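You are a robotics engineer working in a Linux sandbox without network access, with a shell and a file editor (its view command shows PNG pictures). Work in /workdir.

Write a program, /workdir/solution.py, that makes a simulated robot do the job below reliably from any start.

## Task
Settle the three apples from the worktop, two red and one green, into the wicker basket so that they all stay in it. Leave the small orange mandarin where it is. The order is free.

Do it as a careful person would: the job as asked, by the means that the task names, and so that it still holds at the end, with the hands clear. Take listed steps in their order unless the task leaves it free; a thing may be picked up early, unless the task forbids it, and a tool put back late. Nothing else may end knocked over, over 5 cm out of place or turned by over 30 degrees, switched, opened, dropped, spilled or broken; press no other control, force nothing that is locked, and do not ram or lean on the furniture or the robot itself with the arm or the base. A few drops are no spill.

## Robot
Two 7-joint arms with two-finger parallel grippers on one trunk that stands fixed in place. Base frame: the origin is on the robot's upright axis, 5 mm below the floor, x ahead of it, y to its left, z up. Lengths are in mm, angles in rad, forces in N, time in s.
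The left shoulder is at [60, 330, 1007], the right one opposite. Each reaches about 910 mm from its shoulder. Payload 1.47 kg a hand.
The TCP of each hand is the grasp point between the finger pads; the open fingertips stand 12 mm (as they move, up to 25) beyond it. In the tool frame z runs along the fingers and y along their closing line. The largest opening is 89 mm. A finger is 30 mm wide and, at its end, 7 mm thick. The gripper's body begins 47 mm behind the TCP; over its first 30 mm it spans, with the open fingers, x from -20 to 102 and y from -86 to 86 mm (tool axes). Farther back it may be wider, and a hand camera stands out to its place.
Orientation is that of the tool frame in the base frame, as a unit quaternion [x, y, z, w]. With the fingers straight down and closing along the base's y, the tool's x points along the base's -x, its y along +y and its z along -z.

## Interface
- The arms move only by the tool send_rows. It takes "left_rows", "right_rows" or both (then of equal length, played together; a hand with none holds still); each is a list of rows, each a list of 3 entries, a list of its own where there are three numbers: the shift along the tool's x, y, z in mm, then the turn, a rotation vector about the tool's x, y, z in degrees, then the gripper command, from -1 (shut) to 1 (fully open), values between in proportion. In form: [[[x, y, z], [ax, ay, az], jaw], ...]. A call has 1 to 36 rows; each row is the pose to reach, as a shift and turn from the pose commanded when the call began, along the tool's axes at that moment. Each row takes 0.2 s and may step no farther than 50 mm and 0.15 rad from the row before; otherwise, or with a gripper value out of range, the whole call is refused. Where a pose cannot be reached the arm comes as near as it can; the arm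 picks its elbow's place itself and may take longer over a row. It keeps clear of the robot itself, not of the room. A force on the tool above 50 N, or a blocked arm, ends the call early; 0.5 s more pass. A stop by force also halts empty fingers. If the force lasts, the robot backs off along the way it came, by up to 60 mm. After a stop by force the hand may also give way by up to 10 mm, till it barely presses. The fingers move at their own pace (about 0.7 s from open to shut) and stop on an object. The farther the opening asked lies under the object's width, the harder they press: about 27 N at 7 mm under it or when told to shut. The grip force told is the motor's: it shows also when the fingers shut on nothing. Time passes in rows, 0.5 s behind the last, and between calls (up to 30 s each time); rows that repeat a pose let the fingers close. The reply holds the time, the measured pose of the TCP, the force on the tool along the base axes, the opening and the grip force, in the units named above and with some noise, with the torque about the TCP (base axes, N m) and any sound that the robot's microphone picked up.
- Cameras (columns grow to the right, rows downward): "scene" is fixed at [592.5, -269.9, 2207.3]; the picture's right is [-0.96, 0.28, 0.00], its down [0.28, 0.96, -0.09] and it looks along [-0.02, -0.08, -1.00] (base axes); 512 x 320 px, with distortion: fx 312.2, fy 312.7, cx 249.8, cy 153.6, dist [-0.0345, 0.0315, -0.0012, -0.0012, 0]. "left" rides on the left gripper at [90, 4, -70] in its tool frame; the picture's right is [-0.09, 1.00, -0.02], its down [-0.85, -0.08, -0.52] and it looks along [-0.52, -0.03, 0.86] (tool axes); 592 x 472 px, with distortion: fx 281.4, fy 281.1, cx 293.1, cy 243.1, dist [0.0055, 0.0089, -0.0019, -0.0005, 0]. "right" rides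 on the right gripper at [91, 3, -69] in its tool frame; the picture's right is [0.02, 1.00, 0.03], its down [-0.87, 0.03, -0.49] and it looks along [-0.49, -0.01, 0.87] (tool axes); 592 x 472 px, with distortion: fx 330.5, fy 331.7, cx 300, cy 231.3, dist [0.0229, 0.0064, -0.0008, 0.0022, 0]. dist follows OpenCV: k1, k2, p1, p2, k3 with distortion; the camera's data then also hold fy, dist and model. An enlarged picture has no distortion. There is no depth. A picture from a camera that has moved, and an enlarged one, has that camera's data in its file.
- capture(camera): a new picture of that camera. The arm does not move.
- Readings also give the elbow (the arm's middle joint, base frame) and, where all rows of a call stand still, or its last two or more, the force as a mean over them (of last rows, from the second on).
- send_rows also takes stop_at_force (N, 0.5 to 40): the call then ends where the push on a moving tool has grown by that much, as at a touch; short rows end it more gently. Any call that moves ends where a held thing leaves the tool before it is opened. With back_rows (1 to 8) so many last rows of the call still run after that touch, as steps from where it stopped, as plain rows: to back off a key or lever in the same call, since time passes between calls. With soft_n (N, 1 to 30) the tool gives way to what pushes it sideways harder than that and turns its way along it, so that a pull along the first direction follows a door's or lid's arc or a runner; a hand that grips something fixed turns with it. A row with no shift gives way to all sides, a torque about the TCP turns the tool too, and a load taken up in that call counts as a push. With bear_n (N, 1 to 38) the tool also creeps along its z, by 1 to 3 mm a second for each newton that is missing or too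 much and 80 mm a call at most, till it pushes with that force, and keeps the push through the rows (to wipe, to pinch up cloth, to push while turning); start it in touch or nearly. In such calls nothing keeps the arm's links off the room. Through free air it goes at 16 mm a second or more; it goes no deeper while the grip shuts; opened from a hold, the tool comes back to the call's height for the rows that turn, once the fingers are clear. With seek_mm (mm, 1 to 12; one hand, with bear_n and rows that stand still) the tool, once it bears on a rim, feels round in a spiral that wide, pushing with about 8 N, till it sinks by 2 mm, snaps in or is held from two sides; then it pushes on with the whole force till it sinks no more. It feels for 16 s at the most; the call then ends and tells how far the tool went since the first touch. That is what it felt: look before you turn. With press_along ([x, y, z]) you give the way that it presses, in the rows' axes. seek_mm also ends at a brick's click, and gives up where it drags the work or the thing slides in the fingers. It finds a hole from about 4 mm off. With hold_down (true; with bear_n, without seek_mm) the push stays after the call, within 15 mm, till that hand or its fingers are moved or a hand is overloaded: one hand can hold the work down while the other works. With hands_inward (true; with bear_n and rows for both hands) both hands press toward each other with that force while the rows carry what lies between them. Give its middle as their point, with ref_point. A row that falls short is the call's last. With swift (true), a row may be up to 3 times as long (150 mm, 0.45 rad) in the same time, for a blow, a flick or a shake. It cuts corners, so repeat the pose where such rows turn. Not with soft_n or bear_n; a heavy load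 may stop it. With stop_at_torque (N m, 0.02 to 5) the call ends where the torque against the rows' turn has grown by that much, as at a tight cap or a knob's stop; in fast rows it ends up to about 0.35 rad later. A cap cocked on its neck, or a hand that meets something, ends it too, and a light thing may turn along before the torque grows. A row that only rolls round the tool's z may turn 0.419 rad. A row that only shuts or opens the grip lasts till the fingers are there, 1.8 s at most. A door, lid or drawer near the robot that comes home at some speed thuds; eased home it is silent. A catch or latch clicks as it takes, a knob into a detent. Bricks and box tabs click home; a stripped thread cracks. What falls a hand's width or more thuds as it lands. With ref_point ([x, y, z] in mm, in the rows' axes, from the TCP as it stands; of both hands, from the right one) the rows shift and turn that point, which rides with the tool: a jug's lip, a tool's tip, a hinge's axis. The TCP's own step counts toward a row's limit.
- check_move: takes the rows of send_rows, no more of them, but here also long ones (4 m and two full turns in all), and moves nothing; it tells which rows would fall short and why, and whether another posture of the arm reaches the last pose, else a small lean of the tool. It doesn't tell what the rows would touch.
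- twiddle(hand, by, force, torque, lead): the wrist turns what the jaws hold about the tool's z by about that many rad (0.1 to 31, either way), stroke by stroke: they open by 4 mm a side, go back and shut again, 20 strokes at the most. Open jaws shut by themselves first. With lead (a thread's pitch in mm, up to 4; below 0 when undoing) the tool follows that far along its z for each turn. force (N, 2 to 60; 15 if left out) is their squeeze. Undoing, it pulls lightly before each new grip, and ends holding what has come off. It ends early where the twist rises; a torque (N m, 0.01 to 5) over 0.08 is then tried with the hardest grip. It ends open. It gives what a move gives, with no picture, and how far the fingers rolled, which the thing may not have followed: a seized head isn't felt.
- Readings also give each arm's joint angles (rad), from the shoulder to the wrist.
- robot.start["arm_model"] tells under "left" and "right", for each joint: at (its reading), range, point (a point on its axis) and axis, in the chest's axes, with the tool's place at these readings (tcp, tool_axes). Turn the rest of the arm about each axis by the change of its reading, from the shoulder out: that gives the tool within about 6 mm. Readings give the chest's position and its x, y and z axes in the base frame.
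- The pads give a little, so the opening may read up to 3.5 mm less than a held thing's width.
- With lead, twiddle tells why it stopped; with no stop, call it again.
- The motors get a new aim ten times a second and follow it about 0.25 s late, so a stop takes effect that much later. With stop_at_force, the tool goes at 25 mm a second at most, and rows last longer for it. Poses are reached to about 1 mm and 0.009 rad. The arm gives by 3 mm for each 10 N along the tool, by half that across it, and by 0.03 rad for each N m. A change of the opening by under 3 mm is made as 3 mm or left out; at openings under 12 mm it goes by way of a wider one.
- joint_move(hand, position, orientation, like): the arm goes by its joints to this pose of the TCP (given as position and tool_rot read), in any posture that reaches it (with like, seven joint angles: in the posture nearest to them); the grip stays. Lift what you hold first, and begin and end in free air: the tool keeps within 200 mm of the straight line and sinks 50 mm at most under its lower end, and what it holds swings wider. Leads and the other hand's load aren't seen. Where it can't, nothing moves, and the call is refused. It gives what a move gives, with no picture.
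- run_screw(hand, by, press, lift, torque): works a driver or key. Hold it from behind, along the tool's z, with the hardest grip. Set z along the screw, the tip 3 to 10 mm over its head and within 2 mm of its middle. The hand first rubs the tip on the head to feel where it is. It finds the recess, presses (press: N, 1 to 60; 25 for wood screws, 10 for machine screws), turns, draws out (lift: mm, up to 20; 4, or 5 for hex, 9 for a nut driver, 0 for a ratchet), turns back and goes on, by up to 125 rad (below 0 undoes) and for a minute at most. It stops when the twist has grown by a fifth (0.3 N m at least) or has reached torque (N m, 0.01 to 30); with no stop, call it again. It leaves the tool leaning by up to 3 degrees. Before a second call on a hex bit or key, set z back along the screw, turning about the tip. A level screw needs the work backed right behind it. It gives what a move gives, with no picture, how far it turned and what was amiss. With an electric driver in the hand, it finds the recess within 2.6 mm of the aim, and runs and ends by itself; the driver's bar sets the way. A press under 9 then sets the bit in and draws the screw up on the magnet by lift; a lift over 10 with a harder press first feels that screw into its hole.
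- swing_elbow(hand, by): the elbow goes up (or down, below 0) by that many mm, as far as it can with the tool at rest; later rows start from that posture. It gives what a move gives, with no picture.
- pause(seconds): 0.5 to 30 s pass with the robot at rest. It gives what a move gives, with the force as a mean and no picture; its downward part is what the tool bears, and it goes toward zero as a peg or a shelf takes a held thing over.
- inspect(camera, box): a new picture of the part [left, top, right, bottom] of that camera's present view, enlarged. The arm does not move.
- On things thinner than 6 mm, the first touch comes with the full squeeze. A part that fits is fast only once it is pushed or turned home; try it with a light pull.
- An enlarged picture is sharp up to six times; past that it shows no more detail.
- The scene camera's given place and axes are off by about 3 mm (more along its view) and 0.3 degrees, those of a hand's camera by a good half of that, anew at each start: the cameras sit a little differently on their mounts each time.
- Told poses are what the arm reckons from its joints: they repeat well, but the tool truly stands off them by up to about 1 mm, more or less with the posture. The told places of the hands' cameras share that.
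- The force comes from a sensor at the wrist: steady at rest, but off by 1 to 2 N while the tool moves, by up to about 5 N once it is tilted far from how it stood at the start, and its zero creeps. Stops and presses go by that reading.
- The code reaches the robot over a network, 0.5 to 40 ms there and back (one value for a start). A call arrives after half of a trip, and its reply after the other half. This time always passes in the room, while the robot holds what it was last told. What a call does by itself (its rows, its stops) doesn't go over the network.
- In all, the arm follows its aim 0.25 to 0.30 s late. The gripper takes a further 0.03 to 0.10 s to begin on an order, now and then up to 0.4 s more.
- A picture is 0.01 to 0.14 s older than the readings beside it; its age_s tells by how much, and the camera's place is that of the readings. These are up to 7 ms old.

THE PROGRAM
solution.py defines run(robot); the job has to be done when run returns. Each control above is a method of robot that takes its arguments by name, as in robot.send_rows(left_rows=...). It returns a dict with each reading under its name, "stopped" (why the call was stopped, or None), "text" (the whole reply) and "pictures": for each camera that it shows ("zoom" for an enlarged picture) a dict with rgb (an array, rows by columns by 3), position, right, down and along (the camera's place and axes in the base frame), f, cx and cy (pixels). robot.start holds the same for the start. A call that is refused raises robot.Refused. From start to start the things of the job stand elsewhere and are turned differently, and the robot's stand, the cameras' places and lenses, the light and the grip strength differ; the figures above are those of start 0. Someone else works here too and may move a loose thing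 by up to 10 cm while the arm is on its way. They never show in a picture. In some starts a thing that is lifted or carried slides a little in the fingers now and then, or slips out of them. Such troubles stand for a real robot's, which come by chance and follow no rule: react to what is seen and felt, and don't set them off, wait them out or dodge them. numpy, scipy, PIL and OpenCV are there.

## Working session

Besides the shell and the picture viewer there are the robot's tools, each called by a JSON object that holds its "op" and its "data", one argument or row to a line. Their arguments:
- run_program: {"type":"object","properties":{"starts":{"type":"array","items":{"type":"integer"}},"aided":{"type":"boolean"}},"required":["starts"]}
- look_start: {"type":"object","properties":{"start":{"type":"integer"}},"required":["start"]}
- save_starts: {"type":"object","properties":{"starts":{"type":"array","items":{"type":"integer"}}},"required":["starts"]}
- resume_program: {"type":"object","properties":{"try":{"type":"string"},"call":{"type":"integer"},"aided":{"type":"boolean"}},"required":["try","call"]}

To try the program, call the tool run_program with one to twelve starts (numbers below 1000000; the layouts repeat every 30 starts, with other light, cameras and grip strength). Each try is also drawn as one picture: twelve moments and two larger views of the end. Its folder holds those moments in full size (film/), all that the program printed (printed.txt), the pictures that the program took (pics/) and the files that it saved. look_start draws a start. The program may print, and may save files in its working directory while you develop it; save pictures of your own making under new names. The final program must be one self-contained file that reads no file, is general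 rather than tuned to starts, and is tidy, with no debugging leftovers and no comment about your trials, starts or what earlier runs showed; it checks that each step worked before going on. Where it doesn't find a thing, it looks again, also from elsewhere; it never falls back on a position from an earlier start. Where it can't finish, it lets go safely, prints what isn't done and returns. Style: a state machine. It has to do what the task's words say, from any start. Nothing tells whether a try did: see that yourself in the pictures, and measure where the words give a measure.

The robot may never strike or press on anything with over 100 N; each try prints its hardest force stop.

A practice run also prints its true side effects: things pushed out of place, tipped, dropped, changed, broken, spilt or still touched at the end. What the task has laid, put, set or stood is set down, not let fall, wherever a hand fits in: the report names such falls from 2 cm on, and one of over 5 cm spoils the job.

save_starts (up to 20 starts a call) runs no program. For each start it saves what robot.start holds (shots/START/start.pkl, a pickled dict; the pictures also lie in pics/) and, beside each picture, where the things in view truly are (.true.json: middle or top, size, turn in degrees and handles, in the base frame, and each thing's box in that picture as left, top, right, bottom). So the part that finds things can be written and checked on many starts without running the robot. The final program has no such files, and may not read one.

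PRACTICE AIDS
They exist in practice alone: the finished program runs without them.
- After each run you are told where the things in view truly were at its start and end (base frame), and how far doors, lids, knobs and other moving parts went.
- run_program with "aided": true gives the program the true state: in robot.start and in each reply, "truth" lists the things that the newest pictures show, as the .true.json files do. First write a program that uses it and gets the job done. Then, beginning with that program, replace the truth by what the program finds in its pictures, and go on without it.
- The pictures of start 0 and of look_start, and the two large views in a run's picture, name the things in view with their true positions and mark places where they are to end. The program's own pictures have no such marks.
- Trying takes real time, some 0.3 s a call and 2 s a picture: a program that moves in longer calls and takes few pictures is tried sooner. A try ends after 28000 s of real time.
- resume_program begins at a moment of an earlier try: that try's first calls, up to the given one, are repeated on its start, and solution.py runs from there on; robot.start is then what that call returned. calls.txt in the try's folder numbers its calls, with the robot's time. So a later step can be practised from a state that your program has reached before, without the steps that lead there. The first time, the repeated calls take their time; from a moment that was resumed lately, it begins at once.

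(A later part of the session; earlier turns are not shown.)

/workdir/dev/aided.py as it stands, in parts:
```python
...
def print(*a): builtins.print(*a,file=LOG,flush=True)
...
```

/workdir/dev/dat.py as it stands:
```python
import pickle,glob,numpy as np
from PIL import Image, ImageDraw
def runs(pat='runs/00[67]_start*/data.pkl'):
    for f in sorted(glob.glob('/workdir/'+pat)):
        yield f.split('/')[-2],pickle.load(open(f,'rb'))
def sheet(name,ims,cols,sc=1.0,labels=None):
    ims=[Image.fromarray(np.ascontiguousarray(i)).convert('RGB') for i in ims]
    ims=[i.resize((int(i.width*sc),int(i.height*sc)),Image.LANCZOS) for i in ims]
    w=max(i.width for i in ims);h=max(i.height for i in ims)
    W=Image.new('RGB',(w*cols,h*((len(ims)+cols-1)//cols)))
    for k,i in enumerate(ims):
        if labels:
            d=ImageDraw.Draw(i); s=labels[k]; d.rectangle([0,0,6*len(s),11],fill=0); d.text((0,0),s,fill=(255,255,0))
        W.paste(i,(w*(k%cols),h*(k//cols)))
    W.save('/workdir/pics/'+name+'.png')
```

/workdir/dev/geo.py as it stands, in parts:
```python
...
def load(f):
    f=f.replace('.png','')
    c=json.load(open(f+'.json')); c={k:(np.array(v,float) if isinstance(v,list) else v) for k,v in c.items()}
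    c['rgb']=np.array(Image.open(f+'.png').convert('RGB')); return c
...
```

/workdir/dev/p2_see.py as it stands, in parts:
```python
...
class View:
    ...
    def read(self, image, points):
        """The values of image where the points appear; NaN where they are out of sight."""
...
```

View /workdir/runs/015_start8/film.png

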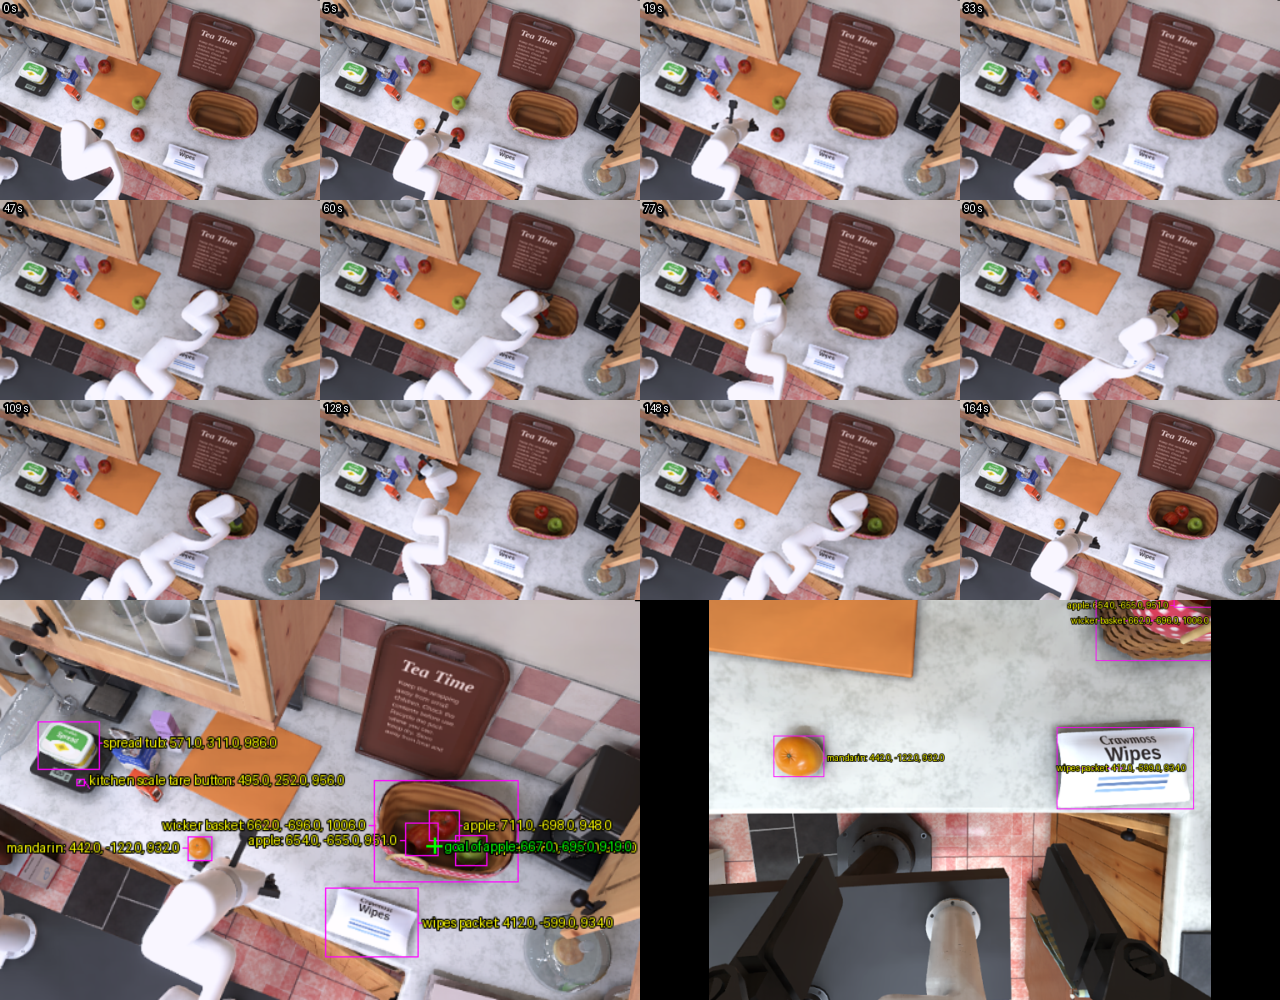

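{"op": "run_program", "data": {
  "starts": [30,32,33,35,36,7,10,12,14,15,17,18],
  "aided": true
}}

```text
start 30: the program ran to its end; ended at 152 s after 71 calls; force stops 0; side effects: none; picture: runs/016_start30/film.png
truly, at the start (base frame, mm): apple middle [636.0, -217.0, 954.0], turned -175.0 degrees; wicker basket middle [669.0, -653.0, 1015.0], turned 98.0 degrees; apple middle [601.0, 3.0, 955.0], turned -110.0 degrees; apple middle [427.0, -311.0, 947.0], turned 111.0 degrees; kitchen scale tare button middle [492.0, 325.0, 961.0], slid to -0.0 (shut 0.0, open 2.0); spread tub middle [566.0, 386.0, 991.0], turned -90.0 degrees; crumpled foil middle [620.0, 216.0, 1046.0], turned -86.0 degrees; kitchen scale middle [551.0, 386.0, 938.0], turned -90.0 degrees
truly, at the end (base frame, mm): apple middle [702.0, -659.0, 952.0], turned 171.0 degrees; wicker basket middle [669.0, -653.0, 1015.0], turned 98.0 degrees; apple middle [629.0, -577.0, 953.0], turned 160.0 degrees; apple middle [648.0, -735.0, 952.0], turned -155.0 degrees; wipes packet middle [439.0, -529.0, 940.0], turned -87.0 degrees; kitchen scale tare button middle [492.0, 325.0, 961.0], slid to -0.0 (shut 0.0, open 2.0); spread tub middle [566.0, 386.0, 991.0], turned -90.0 degrees
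truly, parts that move: kitchen scale tare button slides from 0 (shut) to 2 (open) mm: -0 at the start, -0 to -0 on the way, -0 at the end; filter basket slides from 0 (shut) to 125 (open) mm: 0 at the start, 0 to 0 on the way, 0 at the end; coffee maker switch turns from 0 (shut) to 22 (open) degrees: 0 at the start, 0 to 0 on the way, 0 at the end
All three apples are seen lying in the basket.
25 states 151.5 cpu 6

start 32: the program ran to its end; ended at 165 s after 76 calls; force stops 0; side effects: none; picture: runs/016_start32/film.png
truly, at the start (base frame, mm): apple middle [828.0, -20.0, 946.0], turned -125.0 degrees; wicker basket middle [677.0, -670.0, 1008.0], turned -106.0 degrees; apple middle [700.0, -188.0, 947.0], turned -163.0 degrees; apple middle [454.0, -182.0, 939.0], turned -150.0 degrees; mandarin middle [493.0, 61.0, 930.0], turned -70.0 degrees; raisins pack middle [557.0, 168.0, 963.0], turned -93.0 degrees
truly, at the end (base frame, mm): apple middle [703.0, -620.0, 947.0], turned -143.0 degrees; wicker basket middle [677.0, -670.0, 1008.0], turned -106.0 degrees; apple middle [644.0, -749.0, 945.0], turned -94.0 degrees; apple middle [728.0, -679.0, 944.0], turned -174.0 degrees; wipes packet middle [487.0, -508.0, 931.0], turned -84.0 degrees; kitchen scale tare button middle [494.0, 347.0, 954.0], slid to -0.0 (shut 0.0, open 2.0); spread tub middle [564.0, 412.0, 984.0], turned -87.0 degrees
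truly, parts that move: kitchen scale tare button slides from 0 (shut) to 2 (open) mm: -0 at the start, -0 to -0 on the way, -0 at the end; filter basket slides from 0 (shut) to 125 (open) mm: 0 at the start, 0 to 0 on the way, 0 at the end
All three apples are seen lying in the basket.
25 states 164.6 cpu 7

start 33: the program ran to its end; ended at 156 s after 72 calls; force stops 0; side effects: none; picture: runs/016_start33/film.png
truly, at the start (base frame, mm): apple middle [633.0, -37.0, 953.0], turned 7.0 degrees; wicker basket middle [706.0, -656.0, 1012.0], turned -95.0 degrees; apple middle [683.0, -209.0, 954.0], turned -128.0 degrees; apple middle [548.0, -368.0, 946.0], turned -61.0 degrees; mandarin middle [412.0, -2.0, 937.0], turned -97.0 degrees; raisins pack middle [538.0, 125.0, 970.0], turned -92.0 degrees; crumpled foil middle [608.0, 203.0, 1046.0], turned -82.0 degrees
truly, at the end (base frame, mm): apple middle [701.0, -569.0, 951.0], turned -108.0 degrees; wicker basket middle [706.0, -656.0, 1012.0], turned -95.0 degrees; apple middle [701.0, -743.0, 952.0], turned -101.0 degrees; apple middle [753.0, -651.0, 951.0], turned 9.0 degrees; wipes packet middle [480.0, -553.0, 939.0], turned -83.0 degrees; kitchen scale tare button middle [473.0, 302.0, 961.0], slid to -0.0 (shut 0.0, open 2.0); spread tub middle [541.0, 368.0, 991.0], turned -86.0 degrees; mandarin middle [412.0, -2.0, 937.0], turned -97.0 degrees; kitchen scale middle [526.0, 367.0, 937.0], turned -86.0 degrees; crumpled foil middle [608.0, 203.0, 1046.0], turned -82.0 degrees
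truly, parts that move: kitchen scale tare button slides from 0 (shut) to 2 (open) mm: -0 at the start, -0 to -0 on the way, -0 at the end; filter basket slides from 0 (shut) to 125 (open) mm: 0 at the start, 0 to 0 on the way, 0 at the end; coffee maker switch turns from 0 (shut) to 22 (open) degrees: 0 at the start, 0 to 0 on the way, 0 at the end
All three apples are seen lying in the basket.
25 states 155.6 cpu 7

start 35: the program ran to its end; ended at 154 s after 73 calls; force stops 0; side effects: none; picture: runs/016_start35/film.png
truly, at the start (base frame, mm): apple middle [608.0, -105.0, 950.0], turned -79.0 degrees; wicker basket middle [683.0, -618.0, 1008.0], turned 75.0 degrees; apple middle [646.0, -221.0, 950.0], turned 109.0 degrees; apple middle [438.0, -257.0, 942.0], turned 148.0 degrees; kitchen scale tare button middle [510.0, 320.0, 958.0], slid to -0.0 (shut 0.0, open 2.0); coffee button middle [728.0, 375.0, 1193.0], slid to -0.0 (shut 0.0, open 3.0); spread tub middle [586.0, 379.0, 988.0], turned -92.0 degrees; crumpled foil middle [634.0, 206.0, 1042.0], turned -88.0 degrees; whisk switch middle [700.0, 504.0, 1162.0], turned to 0.0 degrees (shut 0.0, open 22.0)
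truly, at the end (base frame, mm): apple middle [640.0, -695.0, 947.0], turned -26.0 degrees; wicker basket middle [683.0, -618.0, 1008.0], turned 75.0 degrees; apple middle [684.0, -533.0, 948.0], turned 97.0 degrees; apple middle [714.0, -622.0, 947.0], turned 113.0 degrees; wipes packet middle [422.0, -530.0, 934.0], turned -89.0 degrees; mandarin middle [467.0, -33.0, 934.0], turned -96.0 degrees; kitchen scale tare button middle [510.0, 320.0, 958.0], slid to -0.0 (shut 0.0, open 2.0)
truly, parts that move: kitchen scale tare button slides from 0 (shut) to 2 (open) mm: -0 at the start, -0 to -0 on the way, -0 at the end; coffee button slides from 0 (shut) to 3 (open) mm: -0 at the start, -0 to -0 on the way, -0 at the end; whisk switch turns from 0 (shut) to 22 (open) degrees: 0 at the start, 0 to 0 on the way, 0 at the end; filter basket slides from 0 (shut) to 125 (open) mm: 0 at the start, 0 to 0 on the way, 0 at the end
All three apples are seen lying in the basket.
25 states 154.2 cpu 6

start 36: the program ran to its end; ended at 157 s after 73 calls; force stops 0; side effects: none; picture: runs/016_start36/film.png
truly, at the start (base frame, mm): apple middle [667.0, -221.0, 945.0], turned -139.0 degrees; wicker basket middle [766.0, -630.0, 1005.0], turned 92.0 degrees; apple middle [850.0, -17.0, 945.0], turned -177.0 degrees; apple middle [550.0, -281.0, 937.0], turned 17.0 degrees; mandarin middle [488.0, 11.0, 928.0], turned -116.0 degrees
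truly, at the end (base frame, mm): apple middle [713.0, -639.0, 943.0], turned 113.0 degrees; wicker basket middle [765.0, -630.0, 1005.0], turned 93.0 degrees; apple middle [764.0, -545.0, 944.0], turned 80.0 degrees; apple middle [793.0, -709.0, 943.0], turned 69.0 degrees; wipes packet middle [503.0, -553.0, 931.0], turned -86.0 degrees; kitchen scale tare button middle [534.0, 301.0, 951.0], slid to -0.0 (shut 0.0, open 2.0)
truly, parts that move: kitchen scale tare button slides from 0 (shut) to 2 (open) mm: -0 at the start, -0 to -0 on the way, -0 at the end; filter basket slides from 0 (shut) to 125 (open) mm: 0 at the start, 0 to 0 on the way, 0 at the end
All three apples are seen lying in the basket.
25 states 156.8 cpu 7

start 7: the program ran to its end; ended at 157 s after 74 calls; force stops 0; side effects: none; picture: runs/016_start7/film.png
truly, at the start (base frame, mm): apple middle [624.0, -286.0, 958.0], turned -4.0 degrees; wicker basket middle [656.0, -733.0, 1020.0], turned -99.0 degrees; apple middle [591.0, -116.0, 959.0], turned -127.0 degrees; apple middle [472.0, -309.0, 950.0], turned -51.0 degrees; kitchen scale tare button middle [546.0, 239.0, 965.0], slid to -0.0 (shut 0.0, open 2.0); spread tub middle [626.0, 291.0, 995.0], turned -97.0 degrees; kitchen scale middle [611.0, 293.0, 942.0], turned -97.0 degrees; raisins pack middle [565.0, 74.0, 975.0], turned -114.0 degrees; crumpled foil middle [660.0, 116.0, 1050.0], turned -93.0 degrees
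truly, at the end (base frame, mm): apple middle [680.0, -812.0, 956.0], turned 68.0 degrees; wicker basket middle [656.0, -733.0, 1020.0], turned -100.0 degrees; apple middle [614.0, -737.0, 957.0], turned 152.0 degrees; apple middle [713.0, -713.0, 956.0], turned 0.0 degrees; mandarin middle [450.0, -84.0, 941.0], turned -128.0 degrees; wipes packet middle [394.0, -606.0, 944.0], turned 86.0 degrees; kitchen scale tare button middle [546.0, 239.0, 965.0], slid to -0.0 (shut 0.0, open 2.0); spread tub middle [626.0, 291.0, 995.0], turned -97.0 degrees
truly, parts that move: kitchen scale tare button slides from 0 (shut) to 2 (open) mm: -0 at the start, -0 to -0 on the way, -0 at the end; filter basket slides from 0 (shut) to 125 (open) mm: 0 at the start, 0 to 0 on the way, 0 at the end
All three apples are seen lying in the basket.
25 states 156.6 cpu 6

start 10: the program ran to its end; ended at 153 s after 71 calls; force stops 0; side effects: none; picture: runs/016_start10/film.png
truly, at the start (base frame, mm): apple middle [687.0, -163.0, 938.0], turned 0.0 degrees; wicker basket middle [739.0, -585.0, 1002.0], turned -97.0 degrees; apple middle [735.0, -70.0, 939.0], turned -83.0 degrees; apple middle [457.0, -304.0, 930.0], turned 8.0 degrees; mandarin middle [484.0, 30.0, 922.0], turned -89.0 degrees
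truly, at the end (base frame, mm): apple middle [734.0, -660.0, 936.0], turned 12.0 degrees; wicker basket middle [739.0, -585.0, 1002.0], turned -97.0 degrees; apple middle [748.0, -528.0, 940.0], turned -152.0 degrees; apple middle [796.0, -581.0, 936.0], turned -28.0 degrees; wipes packet middle [474.0, -501.0, 922.0], turned -86.0 degrees; kitchen scale tare button middle [510.0, 354.0, 946.0], slid to -0.0 (shut 0.0, open 2.0)
truly, parts that move: kitchen scale tare button slides from 0 (shut) to 2 (open) mm: -0 at the start, -0 to -0 on the way, -0 at the end; filter basket slides from 0 (shut) to 125 (open) mm: 0 at the start, 0 to 0 on the way, 0 at the end
All three apples are seen lying in the basket.
25 states 152.6 cpu 7

start 12: the program ran to its end; ended at 150 s after 71 calls; force stops 0; side effects: none; picture: runs/016_start12/film.png
truly, at the start (base frame, mm): apple middle [682.0, -230.0, 959.0], turned 121.0 degrees; wicker basket middle [697.0, -629.0, 1018.0], turned -116.0 degrees; apple middle [679.0, -51.0, 959.0], turned 95.0 degrees; apple middle [489.0, -209.0, 951.0], turned -94.0 degrees; kitchen scale tare button middle [562.0, 293.0, 965.0], slid to -0.0 (shut 0.0, open 2.0); spread tub middle [641.0, 347.0, 995.0], turned -96.0 degrees; raisins pack middle [571.0, 115.0, 978.0], turned -93.0 degrees; kitchen scale middle [627.0, 348.0, 941.0], turned -96.0 degrees; crumpled foil middle [679.0, 172.0, 1049.0], turned -92.0 degrees
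truly, at the end (base frame, mm): apple middle [649.0, -696.0, 957.0], turned 109.0 degrees; wicker basket middle [703.0, -630.0, 1018.0], turned -117.0 degrees; apple middle [735.0, -545.0, 957.0], turned -18.0 degrees; apple middle [741.0, -647.0, 957.0], turned -123.0 degrees; wipes packet middle [425.0, -551.0, 942.0], turned -93.0 degrees; mandarin middle [490.0, -81.0, 941.0], turned -86.0 degrees; kitchen scale tare button middle [562.0, 293.0, 965.0], slid to -0.0 (shut 0.0, open 2.0); spread tub middle [641.0, 347.0, 995.0], turned -96.0 degrees
truly, parts that move: kitchen scale tare button slides from 0 (shut) to 2 (open) mm: -0 at the start, -0 to -0 on the way, -0 at the end; filter basket slides from 0 (shut) to 125 (open) mm: 0 at the start, 0 to 0 on the way, 0 at the end
All three apples are seen lying in the basket.
25 states 150.0 cpu 6

start 14: the program ran to its end; ended at 154 s after 72 calls; force stops 0; side effects: none; picture: runs/016_start14/film.png
truly, at the start (base frame, mm): apple middle [608.0, 62.0, 941.0], turned -81.0 degrees; wicker basket middle [744.0, -446.0, 1008.0], turned -89.0 degrees; apple middle [646.0, -97.0, 941.0], turned -96.0 degrees; apple middle [406.0, -40.0, 933.0], turned 71.0 degrees; raisins pack middle [448.0, 193.0, 962.0], turned -52.0 degrees; mandarin middle [496.0, 59.0, 924.0], turned -102.0 degrees
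truly, at the end (base frame, mm): apple middle [719.0, -353.0, 939.0], turned -160.0 degrees; wicker basket middle [743.0, -446.0, 1008.0], turned -89.0 degrees; apple middle [787.0, -446.0, 940.0], turned -112.0 degrees; apple middle [740.0, -522.0, 939.0], turned 61.0 degrees; wipes packet middle [480.0, -456.0, 924.0], turned -80.0 degrees; kitchen scale tare button middle [431.0, 398.0, 947.0], slid to -0.0 (shut 0.0, open 2.0); crumpled foil middle [571.0, 305.0, 1032.0], turned -79.0 degrees; raisins pack middle [448.0, 193.0, 962.0], turned -52.0 degrees; spread tub middle [496.0, 468.0, 977.0], turned -83.0 degrees
truly, parts that move: kitchen scale tare button slides from 0 (shut) to 2 (open) mm: -0 at the start, -0 to -0 on the way, -0 at the end; filter basket slides from 0 (shut) to 125 (open) mm: 0 at the start, 0 to 0 on the way, 0 at the end
All three apples are seen lying in the basket.
25 states 154.3 cpu 7

start 15: the program ran to its end; ended at 154 s after 71 calls; force stops 0; side effects: none; picture: runs/016_start15/film.png
truly, at the start (base frame, mm): apple middle [687.0, -214.0, 958.0], turned -41.0 degrees; wicker basket middle [648.0, -678.0, 1016.0], turned -85.0 degrees; apple middle [781.0, -41.0, 959.0], turned -2.0 degrees; apple middle [472.0, -238.0, 951.0], turned -71.0 degrees; mandarin middle [493.0, 20.0, 942.0], turned -141.0 degrees; raisins pack middle [550.0, 153.0, 977.0], turned -96.0 degrees; crumpled foil middle [624.0, 226.0, 1049.0], turned -86.0 degrees
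truly, at the end (base frame, mm): apple middle [629.0, -756.0, 956.0], turned -34.0 degrees; wicker basket middle [648.0, -678.0, 1016.0], turned -85.0 degrees; apple middle [629.0, -596.0, 966.0], turned -102.0 degrees; apple middle [694.0, -675.0, 956.0], turned 127.0 degrees; wipes packet middle [449.0, -520.0, 942.0], turned -87.0 degrees; kitchen scale tare button middle [495.0, 334.0, 964.0], slid to -0.0 (shut 0.0, open 2.0); spread tub middle [568.0, 396.0, 994.0], turned -90.0 degrees
truly, parts that move: kitchen scale tare button slides from 0 (shut) to 2 (open) mm: -0 at the start, -0 to -0 on the way, -0 at the end; filter basket slides from 0 (shut) to 125 (open) mm: 0 at the start, 0 to 0 on the way, 0 at the end
All three apples are seen lying in the basket.
25 states 153.9 cpu 6

start 17: the program ran to its end; ended at 151 s after 73 calls; force stops 0; side effects: none; picture: runs/016_start17/film.png
truly, at the start (base frame, mm): apple middle [679.0, -267.0, 950.0], turned -113.0 degrees; wicker basket middle [617.0, -726.0, 1007.0], turned -101.0 degrees; apple middle [615.0, -76.0, 950.0], turned -108.0 degrees; apple middle [548.0, -407.0, 942.0], turned 131.0 degrees; kitchen scale tare button middle [522.0, 265.0, 958.0], slid to -0.0 (shut 0.0, open 2.0); spread tub middle [598.0, 322.0, 988.0], turned -93.0 degrees; whisk switch middle [713.0, 447.0, 1162.0], turned to 0.0 degrees (shut 0.0, open 22.0); kitchen scale middle [584.0, 323.0, 934.0], turned -93.0 degrees; crumpled foil middle [645.0, 150.0, 1043.0], turned -89.0 degrees; wipes packet middle [428.0, -585.0, 937.0], turned -90.0 degrees
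truly, at the end (base frame, mm): apple middle [612.0, -640.0, 948.0], turned -148.0 degrees; wicker basket middle [617.0, -726.0, 1007.0], turned -101.0 degrees; apple middle [582.0, -796.0, 948.0], turned -131.0 degrees; apple middle [656.0, -728.0, 948.0], turned -153.0 degrees; mandarin middle [476.0, -97.0, 935.0], turned -86.0 degrees; wipes packet middle [428.0, -585.0, 937.0], turned -90.0 degrees; kitchen scale tare button middle [522.0, 265.0, 958.0], slid to -0.0 (shut 0.0, open 2.0)
truly, parts that move: kitchen scale tare button slides from 0 (shut) to 2 (open) mm: -0 at the start, -0 to -0 on the way, -0 at the end; whisk switch turns from 0 (shut) to 22 (open) degrees: 0 at the start, 0 to 0 on the way, 0 at the end; filter basket slides from 0 (shut) to 125 (open) mm: 0 at the start, 0 to 0 on the way, 0 at the end
All three apples are seen lying in the basket.
25 states 151.2 cpu 6

start 18: the program ran to its end; ended at 152 s after 71 calls; force stops 0; side effects: none; picture: runs/016_start18/film.png
truly, at the start (base frame, mm): apple middle [693.0, -181.0, 945.0], turned -75.0 degrees; wicker basket middle [741.0, -627.0, 1003.0], turned -93.0 degrees; apple middle [659.0, -40.0, 945.0], turned 35.0 degrees; apple middle [481.0, -307.0, 937.0], turned 164.0 degrees; mandarin middle [468.0, 73.0, 930.0], turned -111.0 degrees; raisins pack middle [554.0, 167.0, 966.0], turned -89.0 degrees
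truly, at the end (base frame, mm): apple middle [783.0, -639.0, 943.0], turned -79.0 degrees; wicker basket middle [741.0, -627.0, 1003.0], turned -93.0 degrees; apple middle [758.0, -541.0, 944.0], turned -59.0 degrees; apple middle [725.0, -700.0, 943.0], turned 104.0 degrees; wipes packet middle [531.0, -516.0, 931.0], turned 100.0 degrees; kitchen scale tare button middle [479.0, 340.0, 952.0], slid to -0.0 (shut 0.0, open 2.0); spread tub middle [544.0, 410.0, 983.0], turned -83.0 degrees; crumpled foil middle [619.0, 248.0, 1037.0], turned -79.0 degrees
truly, parts that move: kitchen scale tare button slides from 0 (shut) to 2 (open) mm: -0 at the start, -0 to -0 on the way, -0 at the end; filter basket slides from 0 (shut) to 125 (open) mm: 0 at the start, 0 to 0 on the way, 0 at the end
All three apples are seen lying in the basket.
25 states 152.1 cpu 7
```

```bash
cd /workdir && cat > dev/summ.py <<'E'
import sys,glob,re,pickle,numpy as np
for f in sorted(glob.glob('/workdir/runs/%s_start*/log.txt'%sys.argv[1])):
    L=open(f).read(); D=pickle.load(open(f.replace('log.txt','data.pkl'),'rb'))
    early=[round(float(x)) if x!='None' else None for x in re.findall(r'EARLY (\S+)',L)]
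    st=re.findall(r'^([A-Z_]+)$',L,re.M)
    line=f"{f.split('/')[-2]} n{len(st)} early {early} jm {L.count('joint_move')} el {L.count('swing_elbow')} chk {sum(d['tag']=='check_basket' for d in D)} off {D[-1]['offset'].round(1)} h {D[-1]['basket']['handle_sides']}"
    odd=[l.strip()[:230] for l in L.split('\n') if 'STOP' in l and 'as much as was asked' not in l]
    if D[0]['truth']:
        b=[t for t in D[1]['truth'] if t['name']=='wicker basket'][0];sc=b['size'][0]/335;yw=np.radians(b['yaw']);z=b['foot_top_z'][0]
        B=[d for d in D if d['tag']=='set_down'][0]['basket']
        line+=f" Berr {B['x']-b['centre'][0]+6*np.sin(yw):.1f} {B['y']-b['centre'][1]-6*np.cos(yw):.1f} z {B['rim_z']-143*B['scale']-z:.1f} sc {B['scale']-sc:.3f} yaw {np.degrees(np.arctan(np.tan(B['yaw']-yw))):.1f} hs {round(np.cos(B['yaw']-yw))}"
        for d in D:
            if d['tag'] in('grip','set_down'):
                e=min([(np.array(t['centre'])-d['place'])@d['axes'] for t in d['truth'] if t['name']=='apple'],key=np.linalg.norm); line+=(' ' if d['tag']=='grip' else '>')+str(e.round().astype(int).tolist()).replace(' ','')
    print(line)
    for o in odd: print('      ',o)
E
python3 dev/summ.py '01[56]'; grep -A12 SET_DOWN$ runs/016_start12/log.txt | cut -c1-150
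```

```text
015_start1 n25 early [9, -1, 8] jm 1 el 0 chk 3 off [-0.6 -0.9] h (-1,) Berr -0.7 -0.4 z 0.2 sc -0.003 yaw -0.2 hs -1 [0,-1,4]>[1,0,5] [0,0,-1]>[0,0,-1] [0,-1,1]>[0,-1,1]
015_start8 n25 early [11, 9, 6] jm 2 el 0 chk 4 off [1.2 0.6] h (-1,) Berr 0.0 0.5 z 3.0 sc -0.004 yaw 0.4 hs -1 [1,0,6]>[1,-1,8] [1,1,1]>[0,-2,2] [-1,3,0]>[-1,1,1]
016_start10 n25 early [7, 2, 2] jm 1 el 0 chk 3 off [-0.2  1.8] h (-1,) Berr -1.6 0.0 z 1.1 sc -0.005 yaw 0.5 hs -1 [1,0,5]>[1,0,5] [4,0,-2]>[4,0,-1] [1,1,-3]>[0,1,-2]
016_start12 n25 early [12, 8, 7] jm 1 el 0 chk 3 off [-0.1 -1. ] h (-1,) Berr -1.4 -0.6 z 5.9 sc -0.002 yaw 0.5 hs -1 [-4,1,9]>[-4,0,9] [-3,-1,4]>[-4,0,6] [-1,1,4]>[-1,0,4]
016_start14 n25 early [5, -3, 3] jm 1 el 0 chk 3 off [ 1.4 -0. ] h (-1,) Berr 2.1 -1.3 z 4.6 sc -0.003 yaw -0.1 hs -1 [-3,-1,7]>[-2,-1,7] [-2,0,1]>[-2,1,1] [-1,1,0]>[-1,0,1]
016_start15 n25 early [9, 6, 8] jm 1 el 0 chk 3 off [0.2 0.7] h (-1,) Berr -1.8 2.0 z 5.9 sc -0.007 yaw 0.3 hs -1 [-2,3,9]>[-2,0,10] [-1,2,4]>[-2,1,5] [-3,2,3]>[-3,0,4]
016_start17 n25 early [1, 2, 3] jm 1 el 1 chk 3 off [0.2 2.9] h (-1,) Berr 0.4 0.2 z 3.3 sc -0.006 yaw 0.6 hs -1 [-2,1,3]>[-2,0,4] [-1,1,-1]>[0,0,-1] [1,1,-1]>[1,0,1]
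016_start18 n25 early [8, -1, 4] jm 1 el 0 chk 3 off [0.5 0.2] h (-1,) Berr -0.8 -0.5 z 3.5 sc -0.002 yaw 0.9 hs -1 [-2,0,7]>[-3,0,7] [0,2,1]>[0,0,1] [0,0,2]>[1,0,2]
016_start30 n25 early [7, -1, 4] jm 1 el 0 chk 3 off [-0.   0.4] h (1,) Berr -1.4 -0.7 z 4.1 sc -0.005 yaw 0.5 hs 1 [-1,0,6]>[1,-1,6] [2,-2,2]>[3,-1,2] [2,-2,1]>[1,-1,2]
016_start32 n25 early [7, 3, 2] jm 1 el 0 chk 4 off [ 0.9 -0.3] h (-1,) Berr 0.8 -1.9 z 3.4 sc -0.005 yaw -0.0 hs -1 [-3,-1,4]>[-2,-1,4] [-1,1,-1]>[0,-1,1] [-1,0,1]>[-3,0,1]
016_start33 n25 early [4, 2, 1] jm 1 el 0 chk 3 off [-0.1  0.7] h (-1,) Berr -0.7 0.8 z 5.4 sc -0.007 yaw 0.2 hs -1 [-1,0,6]>[-2,1,7] [-2,0,1]>[-2,1,2] [0,2,2]>[1,0,3]
016_start35 n25 early [6, 3, 1] jm 2 el 0 chk 3 off [-0.   1.2] h (1,) Berr 0.1 0.7 z 1.8 sc -0.004 yaw 0.1 hs 1 [1,-1,2]>[-6,0,1] [5,1,-2]>[3,0,-1] [2,-1,-2]>[2,0,-2]
016_start36 n25 early [11, 4, 6] jm 1 el 0 chk 3 off [ 1.8 -0.6] h (1, -1) Berr 0.8 0.3 z 7.8 sc -0.005 yaw 1.4 hs 1 [-1,-1,10]>[-6,0,10] [-5,0,2]>[-4,0,5] [-4,1,4]>[-3,-1,6]
016_start7 n25 early [7, 3, 2] jm 2 el 1 chk 3 off [1.5 1.5] h (-1,) Berr -1.0 0.6 z 3.4 sc -0.006 yaw 0.4 hs -1 [0,0,5]>[0,1,6] [1,0,1]>[1,0,2] [0,2,-2]>[0,0,-1]
SET_DOWN
    41.0 send_rows  [720, -646, 1132] w 73.3 F [-0.2, 0.0, -1.7] J [-0.5, 0.5, 0.0, 1.3, 0.4, 0.8, -0.7] 
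    pic 10 right a[682, -230, 959] w[697, -629, 1018] a[679, -51, 959] a[723, -647, 1122]
    48.3 send_rows 3.0 [731, -646, 975] w 73.3 F [0.0, 0.0, -1.2] J [-0.5, 0.6, 0.0, 1.3, 0.3, 0.7, -0.7] 
    49.4 send_rows 3.0 [731, -646, 975] w 73.3 F [0.5, -0.1, 0.3] J [-0.5, 0.6, 0.0, 1.3, 0.3, 0.7, -0.7] STOP stopped in row 3 (right hand): the forc
  EARLY 12.257148447016448 spot [  0. -33.  39.]
  -> LET_GO B [701.0, -632.2, 64.5, 923.9] 0.998 (-1,) [('o', [493, -82, 950]), ('r', [678, -231, 963]), ('g', [677, -51, 960])] 
LET_GO
    50.8 send_rows  [731, -646, 975] w 83.2 F [-0.1, 0.0, 0.1] J [-0.5, 0.6, 0.0, 1.3, 0.3, 0.7, -0.7] 
    54.6 send_rows  [721, -646, 1132] w 83.2 F [-0.1, -0.3, 0.0] J [-0.5, 0.5, 0.0, 1.2, 0.4, 0.8, -0.7] 
    56.0 send_rows  [721, -646, 1132] w 88.9 F [-0.1, -0.1, 0.0] J [-0.5, 0.5, 0.0, 1.3, 0.4, 0.8, -0.7] 
  -> CHECK_BASKET B [701.0, -632.2, 64.5, 923.9] 0.998 (-1,) [('o', [493, -82, 950]), ('r', [678, -231, 963]), ('g', [677, -51, 960])] 
CHECK_BASKET
--
SET_DOWN
    82.7 send_rows  [655, -661, 1131] w 71.1 F [0.0, 0.1, -2.1] J [-0.3, 0.7, -0.2, 0.7, -0.1, 1.5, -0.8] 
    pic 16 right a[652, -664, 1125] w[697, -630, 1018] a[679, -51, 959] a[743, -649, 957]
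    89.9 send_rows 3.0 [662, -687, 976] w 71.1 F [-0.1, 0.2, -1.8] J [-0.4, 0.8, -0.1, 0.8, -0.0, 1.4, -0.8] 
    91.5 send_rows 3.0 [662, -687, 971] w 71.1 F [0.0, -0.1, 0.0] J [-0.4, 0.8, -0.1, 0.8, -0.0, 1.4, -0.8] STOP stopped in row 5 (right hand): the fo
  EARLY 8.157148447016425 spot [-66.  11.  39.]
  -> LET_GO B [701.7, -632.6, 64.2, 923.9] 0.998 (-1,) [('r', [741, -648, 962]), ('g', [679, -51, 962]), ('o', [491, -83, 950])] 
LET_GO
    92.9 send_rows  [662, -687, 971] w 80.9 F [0.0, -0.7, 0.0] J [-0.4, 0.8, -0.1, 0.8, -0.0, 1.4, -0.8] 
    96.9 send_rows  [653, -660, 1131] w 80.9 F [-0.1, 0.4, -0.1] J [-0.3, 0.7, -0.2, 0.7, -0.1, 1.5, -0.8] 
    98.7 send_rows  [653, -660, 1132] w 88.9 F [-0.2, 0.5, -0.2] J [-0.3, 0.7, -0.2, 0.7, -0.1, 1.5, -0.8] 
  -> CHECK_BASKET B [701.7, -632.6, 64.2, 923.9] 0.998 (-1,) [('r', [741, -648, 962]), ('g', [679, -51, 962]), ('o', [491, -83, 950])] 
CHECK_BASKET
--
SET_DOWN
    128.3 send_rows  [716, -568, 1132] w 70.3 F [0.0, 0.2, -1.7] J [-0.4, 0.7, -0.1, 0.7, 0.5, 1.5, 0.7] 
    pic 22 right a[649, -696, 957] w[703, -630, 1018] a[718, -567, 1129] a[749, -650, 957]
    135.5 send_rows 3.0 [732, -560, 975] w 70.3 F [0.1, 0.4, -1.6] J [-0.3, 0.8, -0.2, 1.0, 0.4, 1.3, 0.7] 
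    137.2 send_rows 3.0 [732, -560, 970] w 70.3 F [0.0, 0.5, 0.2] J [-0.3, 0.8, -0.2, 1.0, 0.4, 1.2, 0.7] STOP stopped in row 6 (right hand): the forc
  EARLY 6.95714844701638 spot [77. 11. 39.]
  -> LET_GO B [707.1, -633.1, 62.8, 923.9] 0.998 (-1,) [('r', [746, -650, 962]), ('r', [650, -698, 960]), ('o', [489, -80, 950])] 
LET_GO
    138.6 send_rows  [732, -560, 970] w 80.6 F [-0.1, 0.4, 0.3] J [-0.3, 0.8, -0.2, 1.0, 0.4, 1.2, 0.7] 
    142.6 send_rows  [716, -569, 1131] w 80.6 F [0.0, 0.4, -0.1] J [-0.4, 0.7, -0.1, 0.7, 0.5, 1.5, 0.7] 
    144.0 send_rows  [716, -569, 1131] w 88.5 F [0.2, 0.4, 0.0] J [-0.4, 0.7, -0.1, 0.7, 0.5, 1.5, 0.7] 
  -> CHECK_BASKET B [707.1, -633.1, 62.8, 923.9] 0.998 (-1,) [('r', [746, -650, 962]), ('r', [650, -698, 960]), ('o', [489, -80, 950])] 
CHECK_BASKET
```

```bash
cd /workdir && grep -B14 -A3 'pic 22' runs/016_start12/log.txt | cut -c1-170; cd dev; python3 - <<'E'
from dat import *
D=dict(runs('runs/016_start*/data.pkl'))
d=D['016_start12']
ims=[d[i]['pic']['rgb'] for i in (2,3,4,17,21,22,23)]+[D['016_start36'][i]['pic']['rgb'] for i in (2,3,4)]+[x['pic']['rgb'] for x in D['016_start32'][-2:]]
sheet('a',ims,4,0.8)
E
```

```text
    pic 19 right a[649, -696, 957] w[703, -630, 1018] a[679, -51, 959] a[749, -650, 957]
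  -> GRIP B [706.7, -632.5, 62.6, 923.9] 0.998 (-1,) [('g', [678, -51, 963]), ('o', [489, -80, 950]), ('r', [746, -650, 961]), ('r', [650, -697, 960])] 
GRIP
    114.6 send_rows 3.0 [678, -51, 963] w 88.9 F [0.4, 0.1, 0.2] J [0.2, 0.4, 0.2, 1.6, 0.0, 0.7, -0.3] 
    pic 20 right a[649, -696, 957] w[703, -630, 1018] a[679, -51, 959] a[749, -650, 957]
    116.3 send_rows  [678, -51, 964] w 70.3 F [1.0, 0.0, 2.2] J [0.2, 0.4, 0.2, 1.6, 0.0, 0.7, -0.3] 
    118.9 send_rows  [644, -80, 1063] w 70.3 F [0.2, 0.1, -1.6] J [0.2, 0.2, 0.2, 1.6, 0.1, 0.9, -0.4] 
  -> CARRY B [706.7, -632.5, 62.6, 923.9] 0.998 (-1,) [('o', [489, -80, 950]), ('r', [746, -650, 961]), ('r', [650, -697, 960])] 
CARRY
    124.4 send_rows  [580, -573, 1195] w 70.3 F [-0.3, 0.6, -1.9] J [-0.3, -0.2, -0.2, 1.9, -0.0, 0.7, 0.0] 
    pic 21 right a[649, -696, 957] w[703, -630, 1018] a[583, -573, 1191] a[749, -650, 957]
  -> SET_DOWN B [707.1, -633.1, 62.8, 923.9] 0.998 (-1,) [('r', [746, -650, 962]), ('r', [650, -698, 960]), ('o', [489, -80, 950])] 
SET_DOWN
    128.3 send_rows  [716, -568, 1132] w 70.3 F [0.0, 0.2, -1.7] J [-0.4, 0.7, -0.1, 0.7, 0.5, 1.5, 0.7] 
    pic 22 right a[649, -696, 957] w[703, -630, 1018] a[718, -567, 1129] a[749, -650, 957]
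    135.5 send_rows 3.0 [732, -560, 975] w 70.3 F [0.1, 0.4, -1.6] J [-0.3, 0.8, -0.2, 1.0, 0.4, 1.3, 0.7] 
    137.2 send_rows 3.0 [732, -560, 970] w 70.3 F [0.0, 0.5, 0.2] J [-0.3, 0.8, -0.2, 1.0, 0.4, 1.2, 0.7] STOP stopped in row 6 (right hand): the force on the tool change
  EARLY 6.95714844701638 spot [77. 11. 39.]
```

View /workdir/pics/a.png

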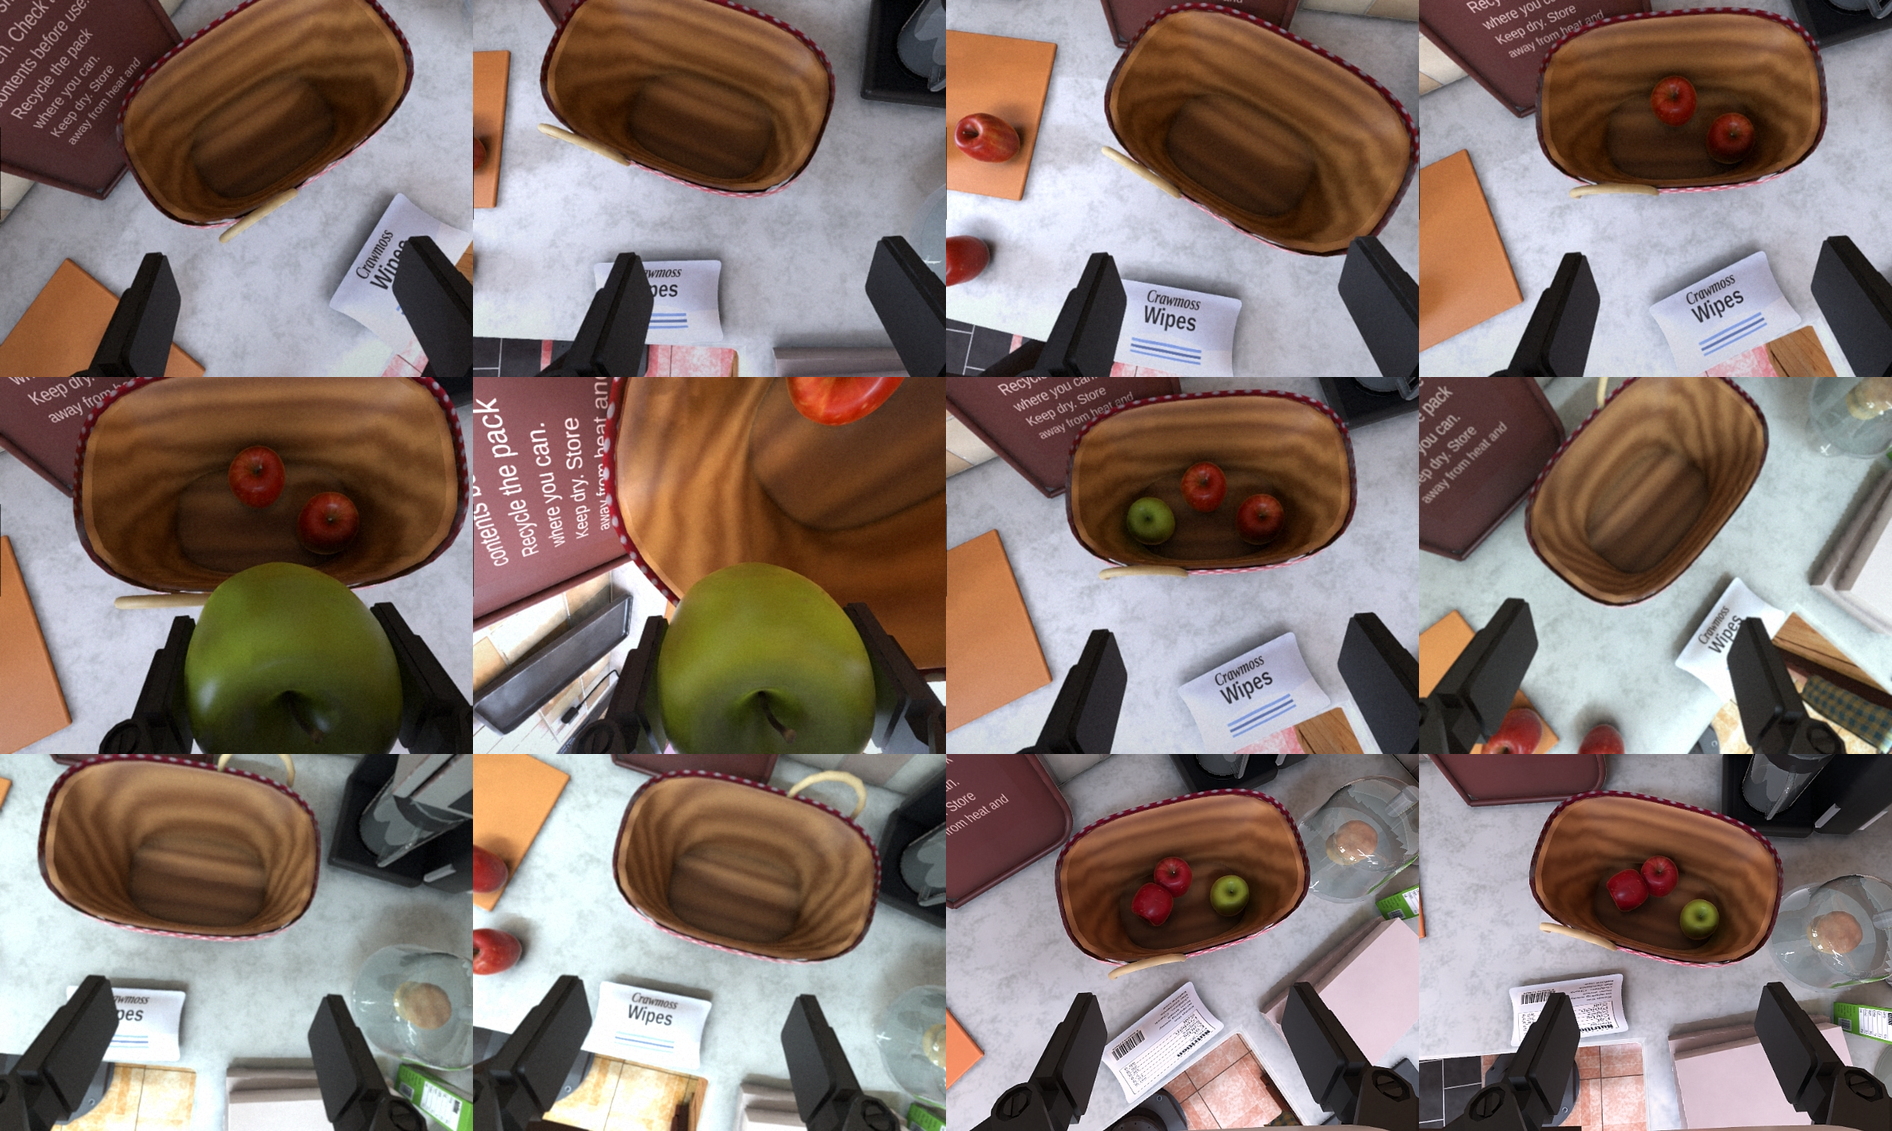

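```bash
cd /workdir && grep -A22 'pic 16' runs/016_start12/log.txt | cut -c1-170; grep -n 'pic' runs/016_start12/log.txt | cut -c1-120 | sed -n 10,20p; cat runs/016_start12/calls.txt | sed -n 48,58p | cut -c1-300
```

```text
    pic 16 right a[652, -664, 1125] w[697, -630, 1018] a[679, -51, 959] a[743, -649, 957]
    89.9 send_rows 3.0 [662, -687, 976] w 71.1 F [-0.1, 0.2, -1.8] J [-0.4, 0.8, -0.1, 0.8, -0.0, 1.4, -0.8] 
    91.5 send_rows 3.0 [662, -687, 971] w 71.1 F [0.0, -0.1, 0.0] J [-0.4, 0.8, -0.1, 0.8, -0.0, 1.4, -0.8] STOP stopped in row 5 (right hand): the force on the tool chan
  EARLY 8.157148447016425 spot [-66.  11.  39.]
  -> LET_GO B [701.7, -632.6, 64.2, 923.9] 0.998 (-1,) [('r', [741, -648, 962]), ('g', [679, -51, 962]), ('o', [491, -83, 950])] 
LET_GO
    92.9 send_rows  [662, -687, 971] w 80.9 F [0.0, -0.7, 0.0] J [-0.4, 0.8, -0.1, 0.8, -0.0, 1.4, -0.8] 
    96.9 send_rows  [653, -660, 1131] w 80.9 F [-0.1, 0.4, -0.1] J [-0.3, 0.7, -0.2, 0.7, -0.1, 1.5, -0.8] 
    98.7 send_rows  [653, -660, 1132] w 88.9 F [-0.2, 0.5, -0.2] J [-0.3, 0.7, -0.2, 0.7, -0.1, 1.5, -0.8] 
  -> CHECK_BASKET B [701.7, -632.6, 64.2, 923.9] 0.998 (-1,) [('r', [741, -648, 962]), ('g', [679, -51, 962]), ('o', [491, -83, 950])] 
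CHECK_BASKET
    101.5 send_rows  [549, -560, 1273] w 88.9 F [-0.1, 0.3, -0.2] J [-0.3, -0.2, -0.1, 1.7, -0.1, 1.0, 0.0] 
    pic 17 right a[649, -696, 957] w[703, -630, 1018] a[679, -51, 959] a[749, -650, 957]
  -> FIND_APPLE B [706.7, -632.5, 62.6, 923.9] 0.998 (-1,) [('r', [746, -650, 961]), ('r', [650, -697, 960]), ('g', [679, -51, 962]), ('o', [491, -83, 950])] 
FIND_APPLE
    105.1 send_rows  [466, -146, 1274] w 88.9 F [0.2, -0.2, 0.0] J [0.2, -0.6, 0.2, 2.0, 0.2, 0.9, -0.1] 
    pic 18 right a[649, -696, 957] w[703, -630, 1018] a[679, -51, 959] a[749, -650, 957]
  -> APPROACH B [706.7, -632.5, 62.6, 923.9] 0.998 (-1,) [('g', [678, -51, 962]), ('o', [489, -80, 950]), ('r', [746, -650, 961]), ('r', [650, -697, 960])] 
APPROACH
    109.3 send_rows  [643, -81, 1062] w 88.9 F [0.1, -0.1, 0.2] J [0.2, 0.2, 0.2, 1.6, 0.1, 0.9, -0.4] 
    pic 19 right a[649, -696, 957] w[703, -630, 1018] a[679, -51, 959] a[749, -650, 957]
  -> GRIP B [706.7, -632.5, 62.6, 923.9] 0.998 (-1,) [('g', [678, -51, 963]), ('o', [489, -80, 950]), ('r', [746, -650, 961]), ('r', [650, -697, 960])] 
GRIP
35:    pic 9 right a[682, -230, 959] w[697, -629, 1018] a[679, -51, 959] a[580, -574, 1185]
39:    pic 10 right a[682, -230, 959] w[697, -629, 1018] a[679, -51, 959] a[723, -647, 1122]
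51:    pic 11 right a[682, -230, 959] w[697, -630, 1018] a[679, -51, 959] a[743, -649, 957]
55:    pic 12 right a[682, -230, 959] w[697, -630, 1018] a[679, -51, 959] a[743, -649, 957]
59:    pic 13 right a[682, -230, 959] w[697, -630, 1018] a[679, -51, 959] a[743, -649, 957]
63:    pic 14 right a[682, -230, 959] w[697, -630, 1018] a[679, -51, 959] a[743, -649, 957]
69:    pic 15 right a[577, -573, 1185] w[697, -630, 1018] a[679, -51, 959] a[743, -649, 957]
73:    pic 16 right a[652, -664, 1125] w[697, -630, 1018] a[679, -51, 959] a[743, -649, 957]
85:    pic 17 right a[649, -696, 957] w[703, -630, 1018] a[679, -51, 959] a[749, -650, 957]
89:    pic 18 right a[649, -696, 957] w[703, -630, 1018] a[679, -51, 959] a[749, -650, 957]
93:    pic 19 right a[649, -696, 957] w[703, -630, 1018] a[679, -51, 959] a[749, -650, 957]
48 96.9 s send_rows
49 98.7 s send_rows
50 101.5 s send_rows
51 101.5 s capture
52 105.1 s send_rows
53 105.2 s capture
54 109.3 s send_rows
55 109.3 s capture
56 114.6 s send_rows
57 114.7 s capture
58 116.3 s send_rows
```

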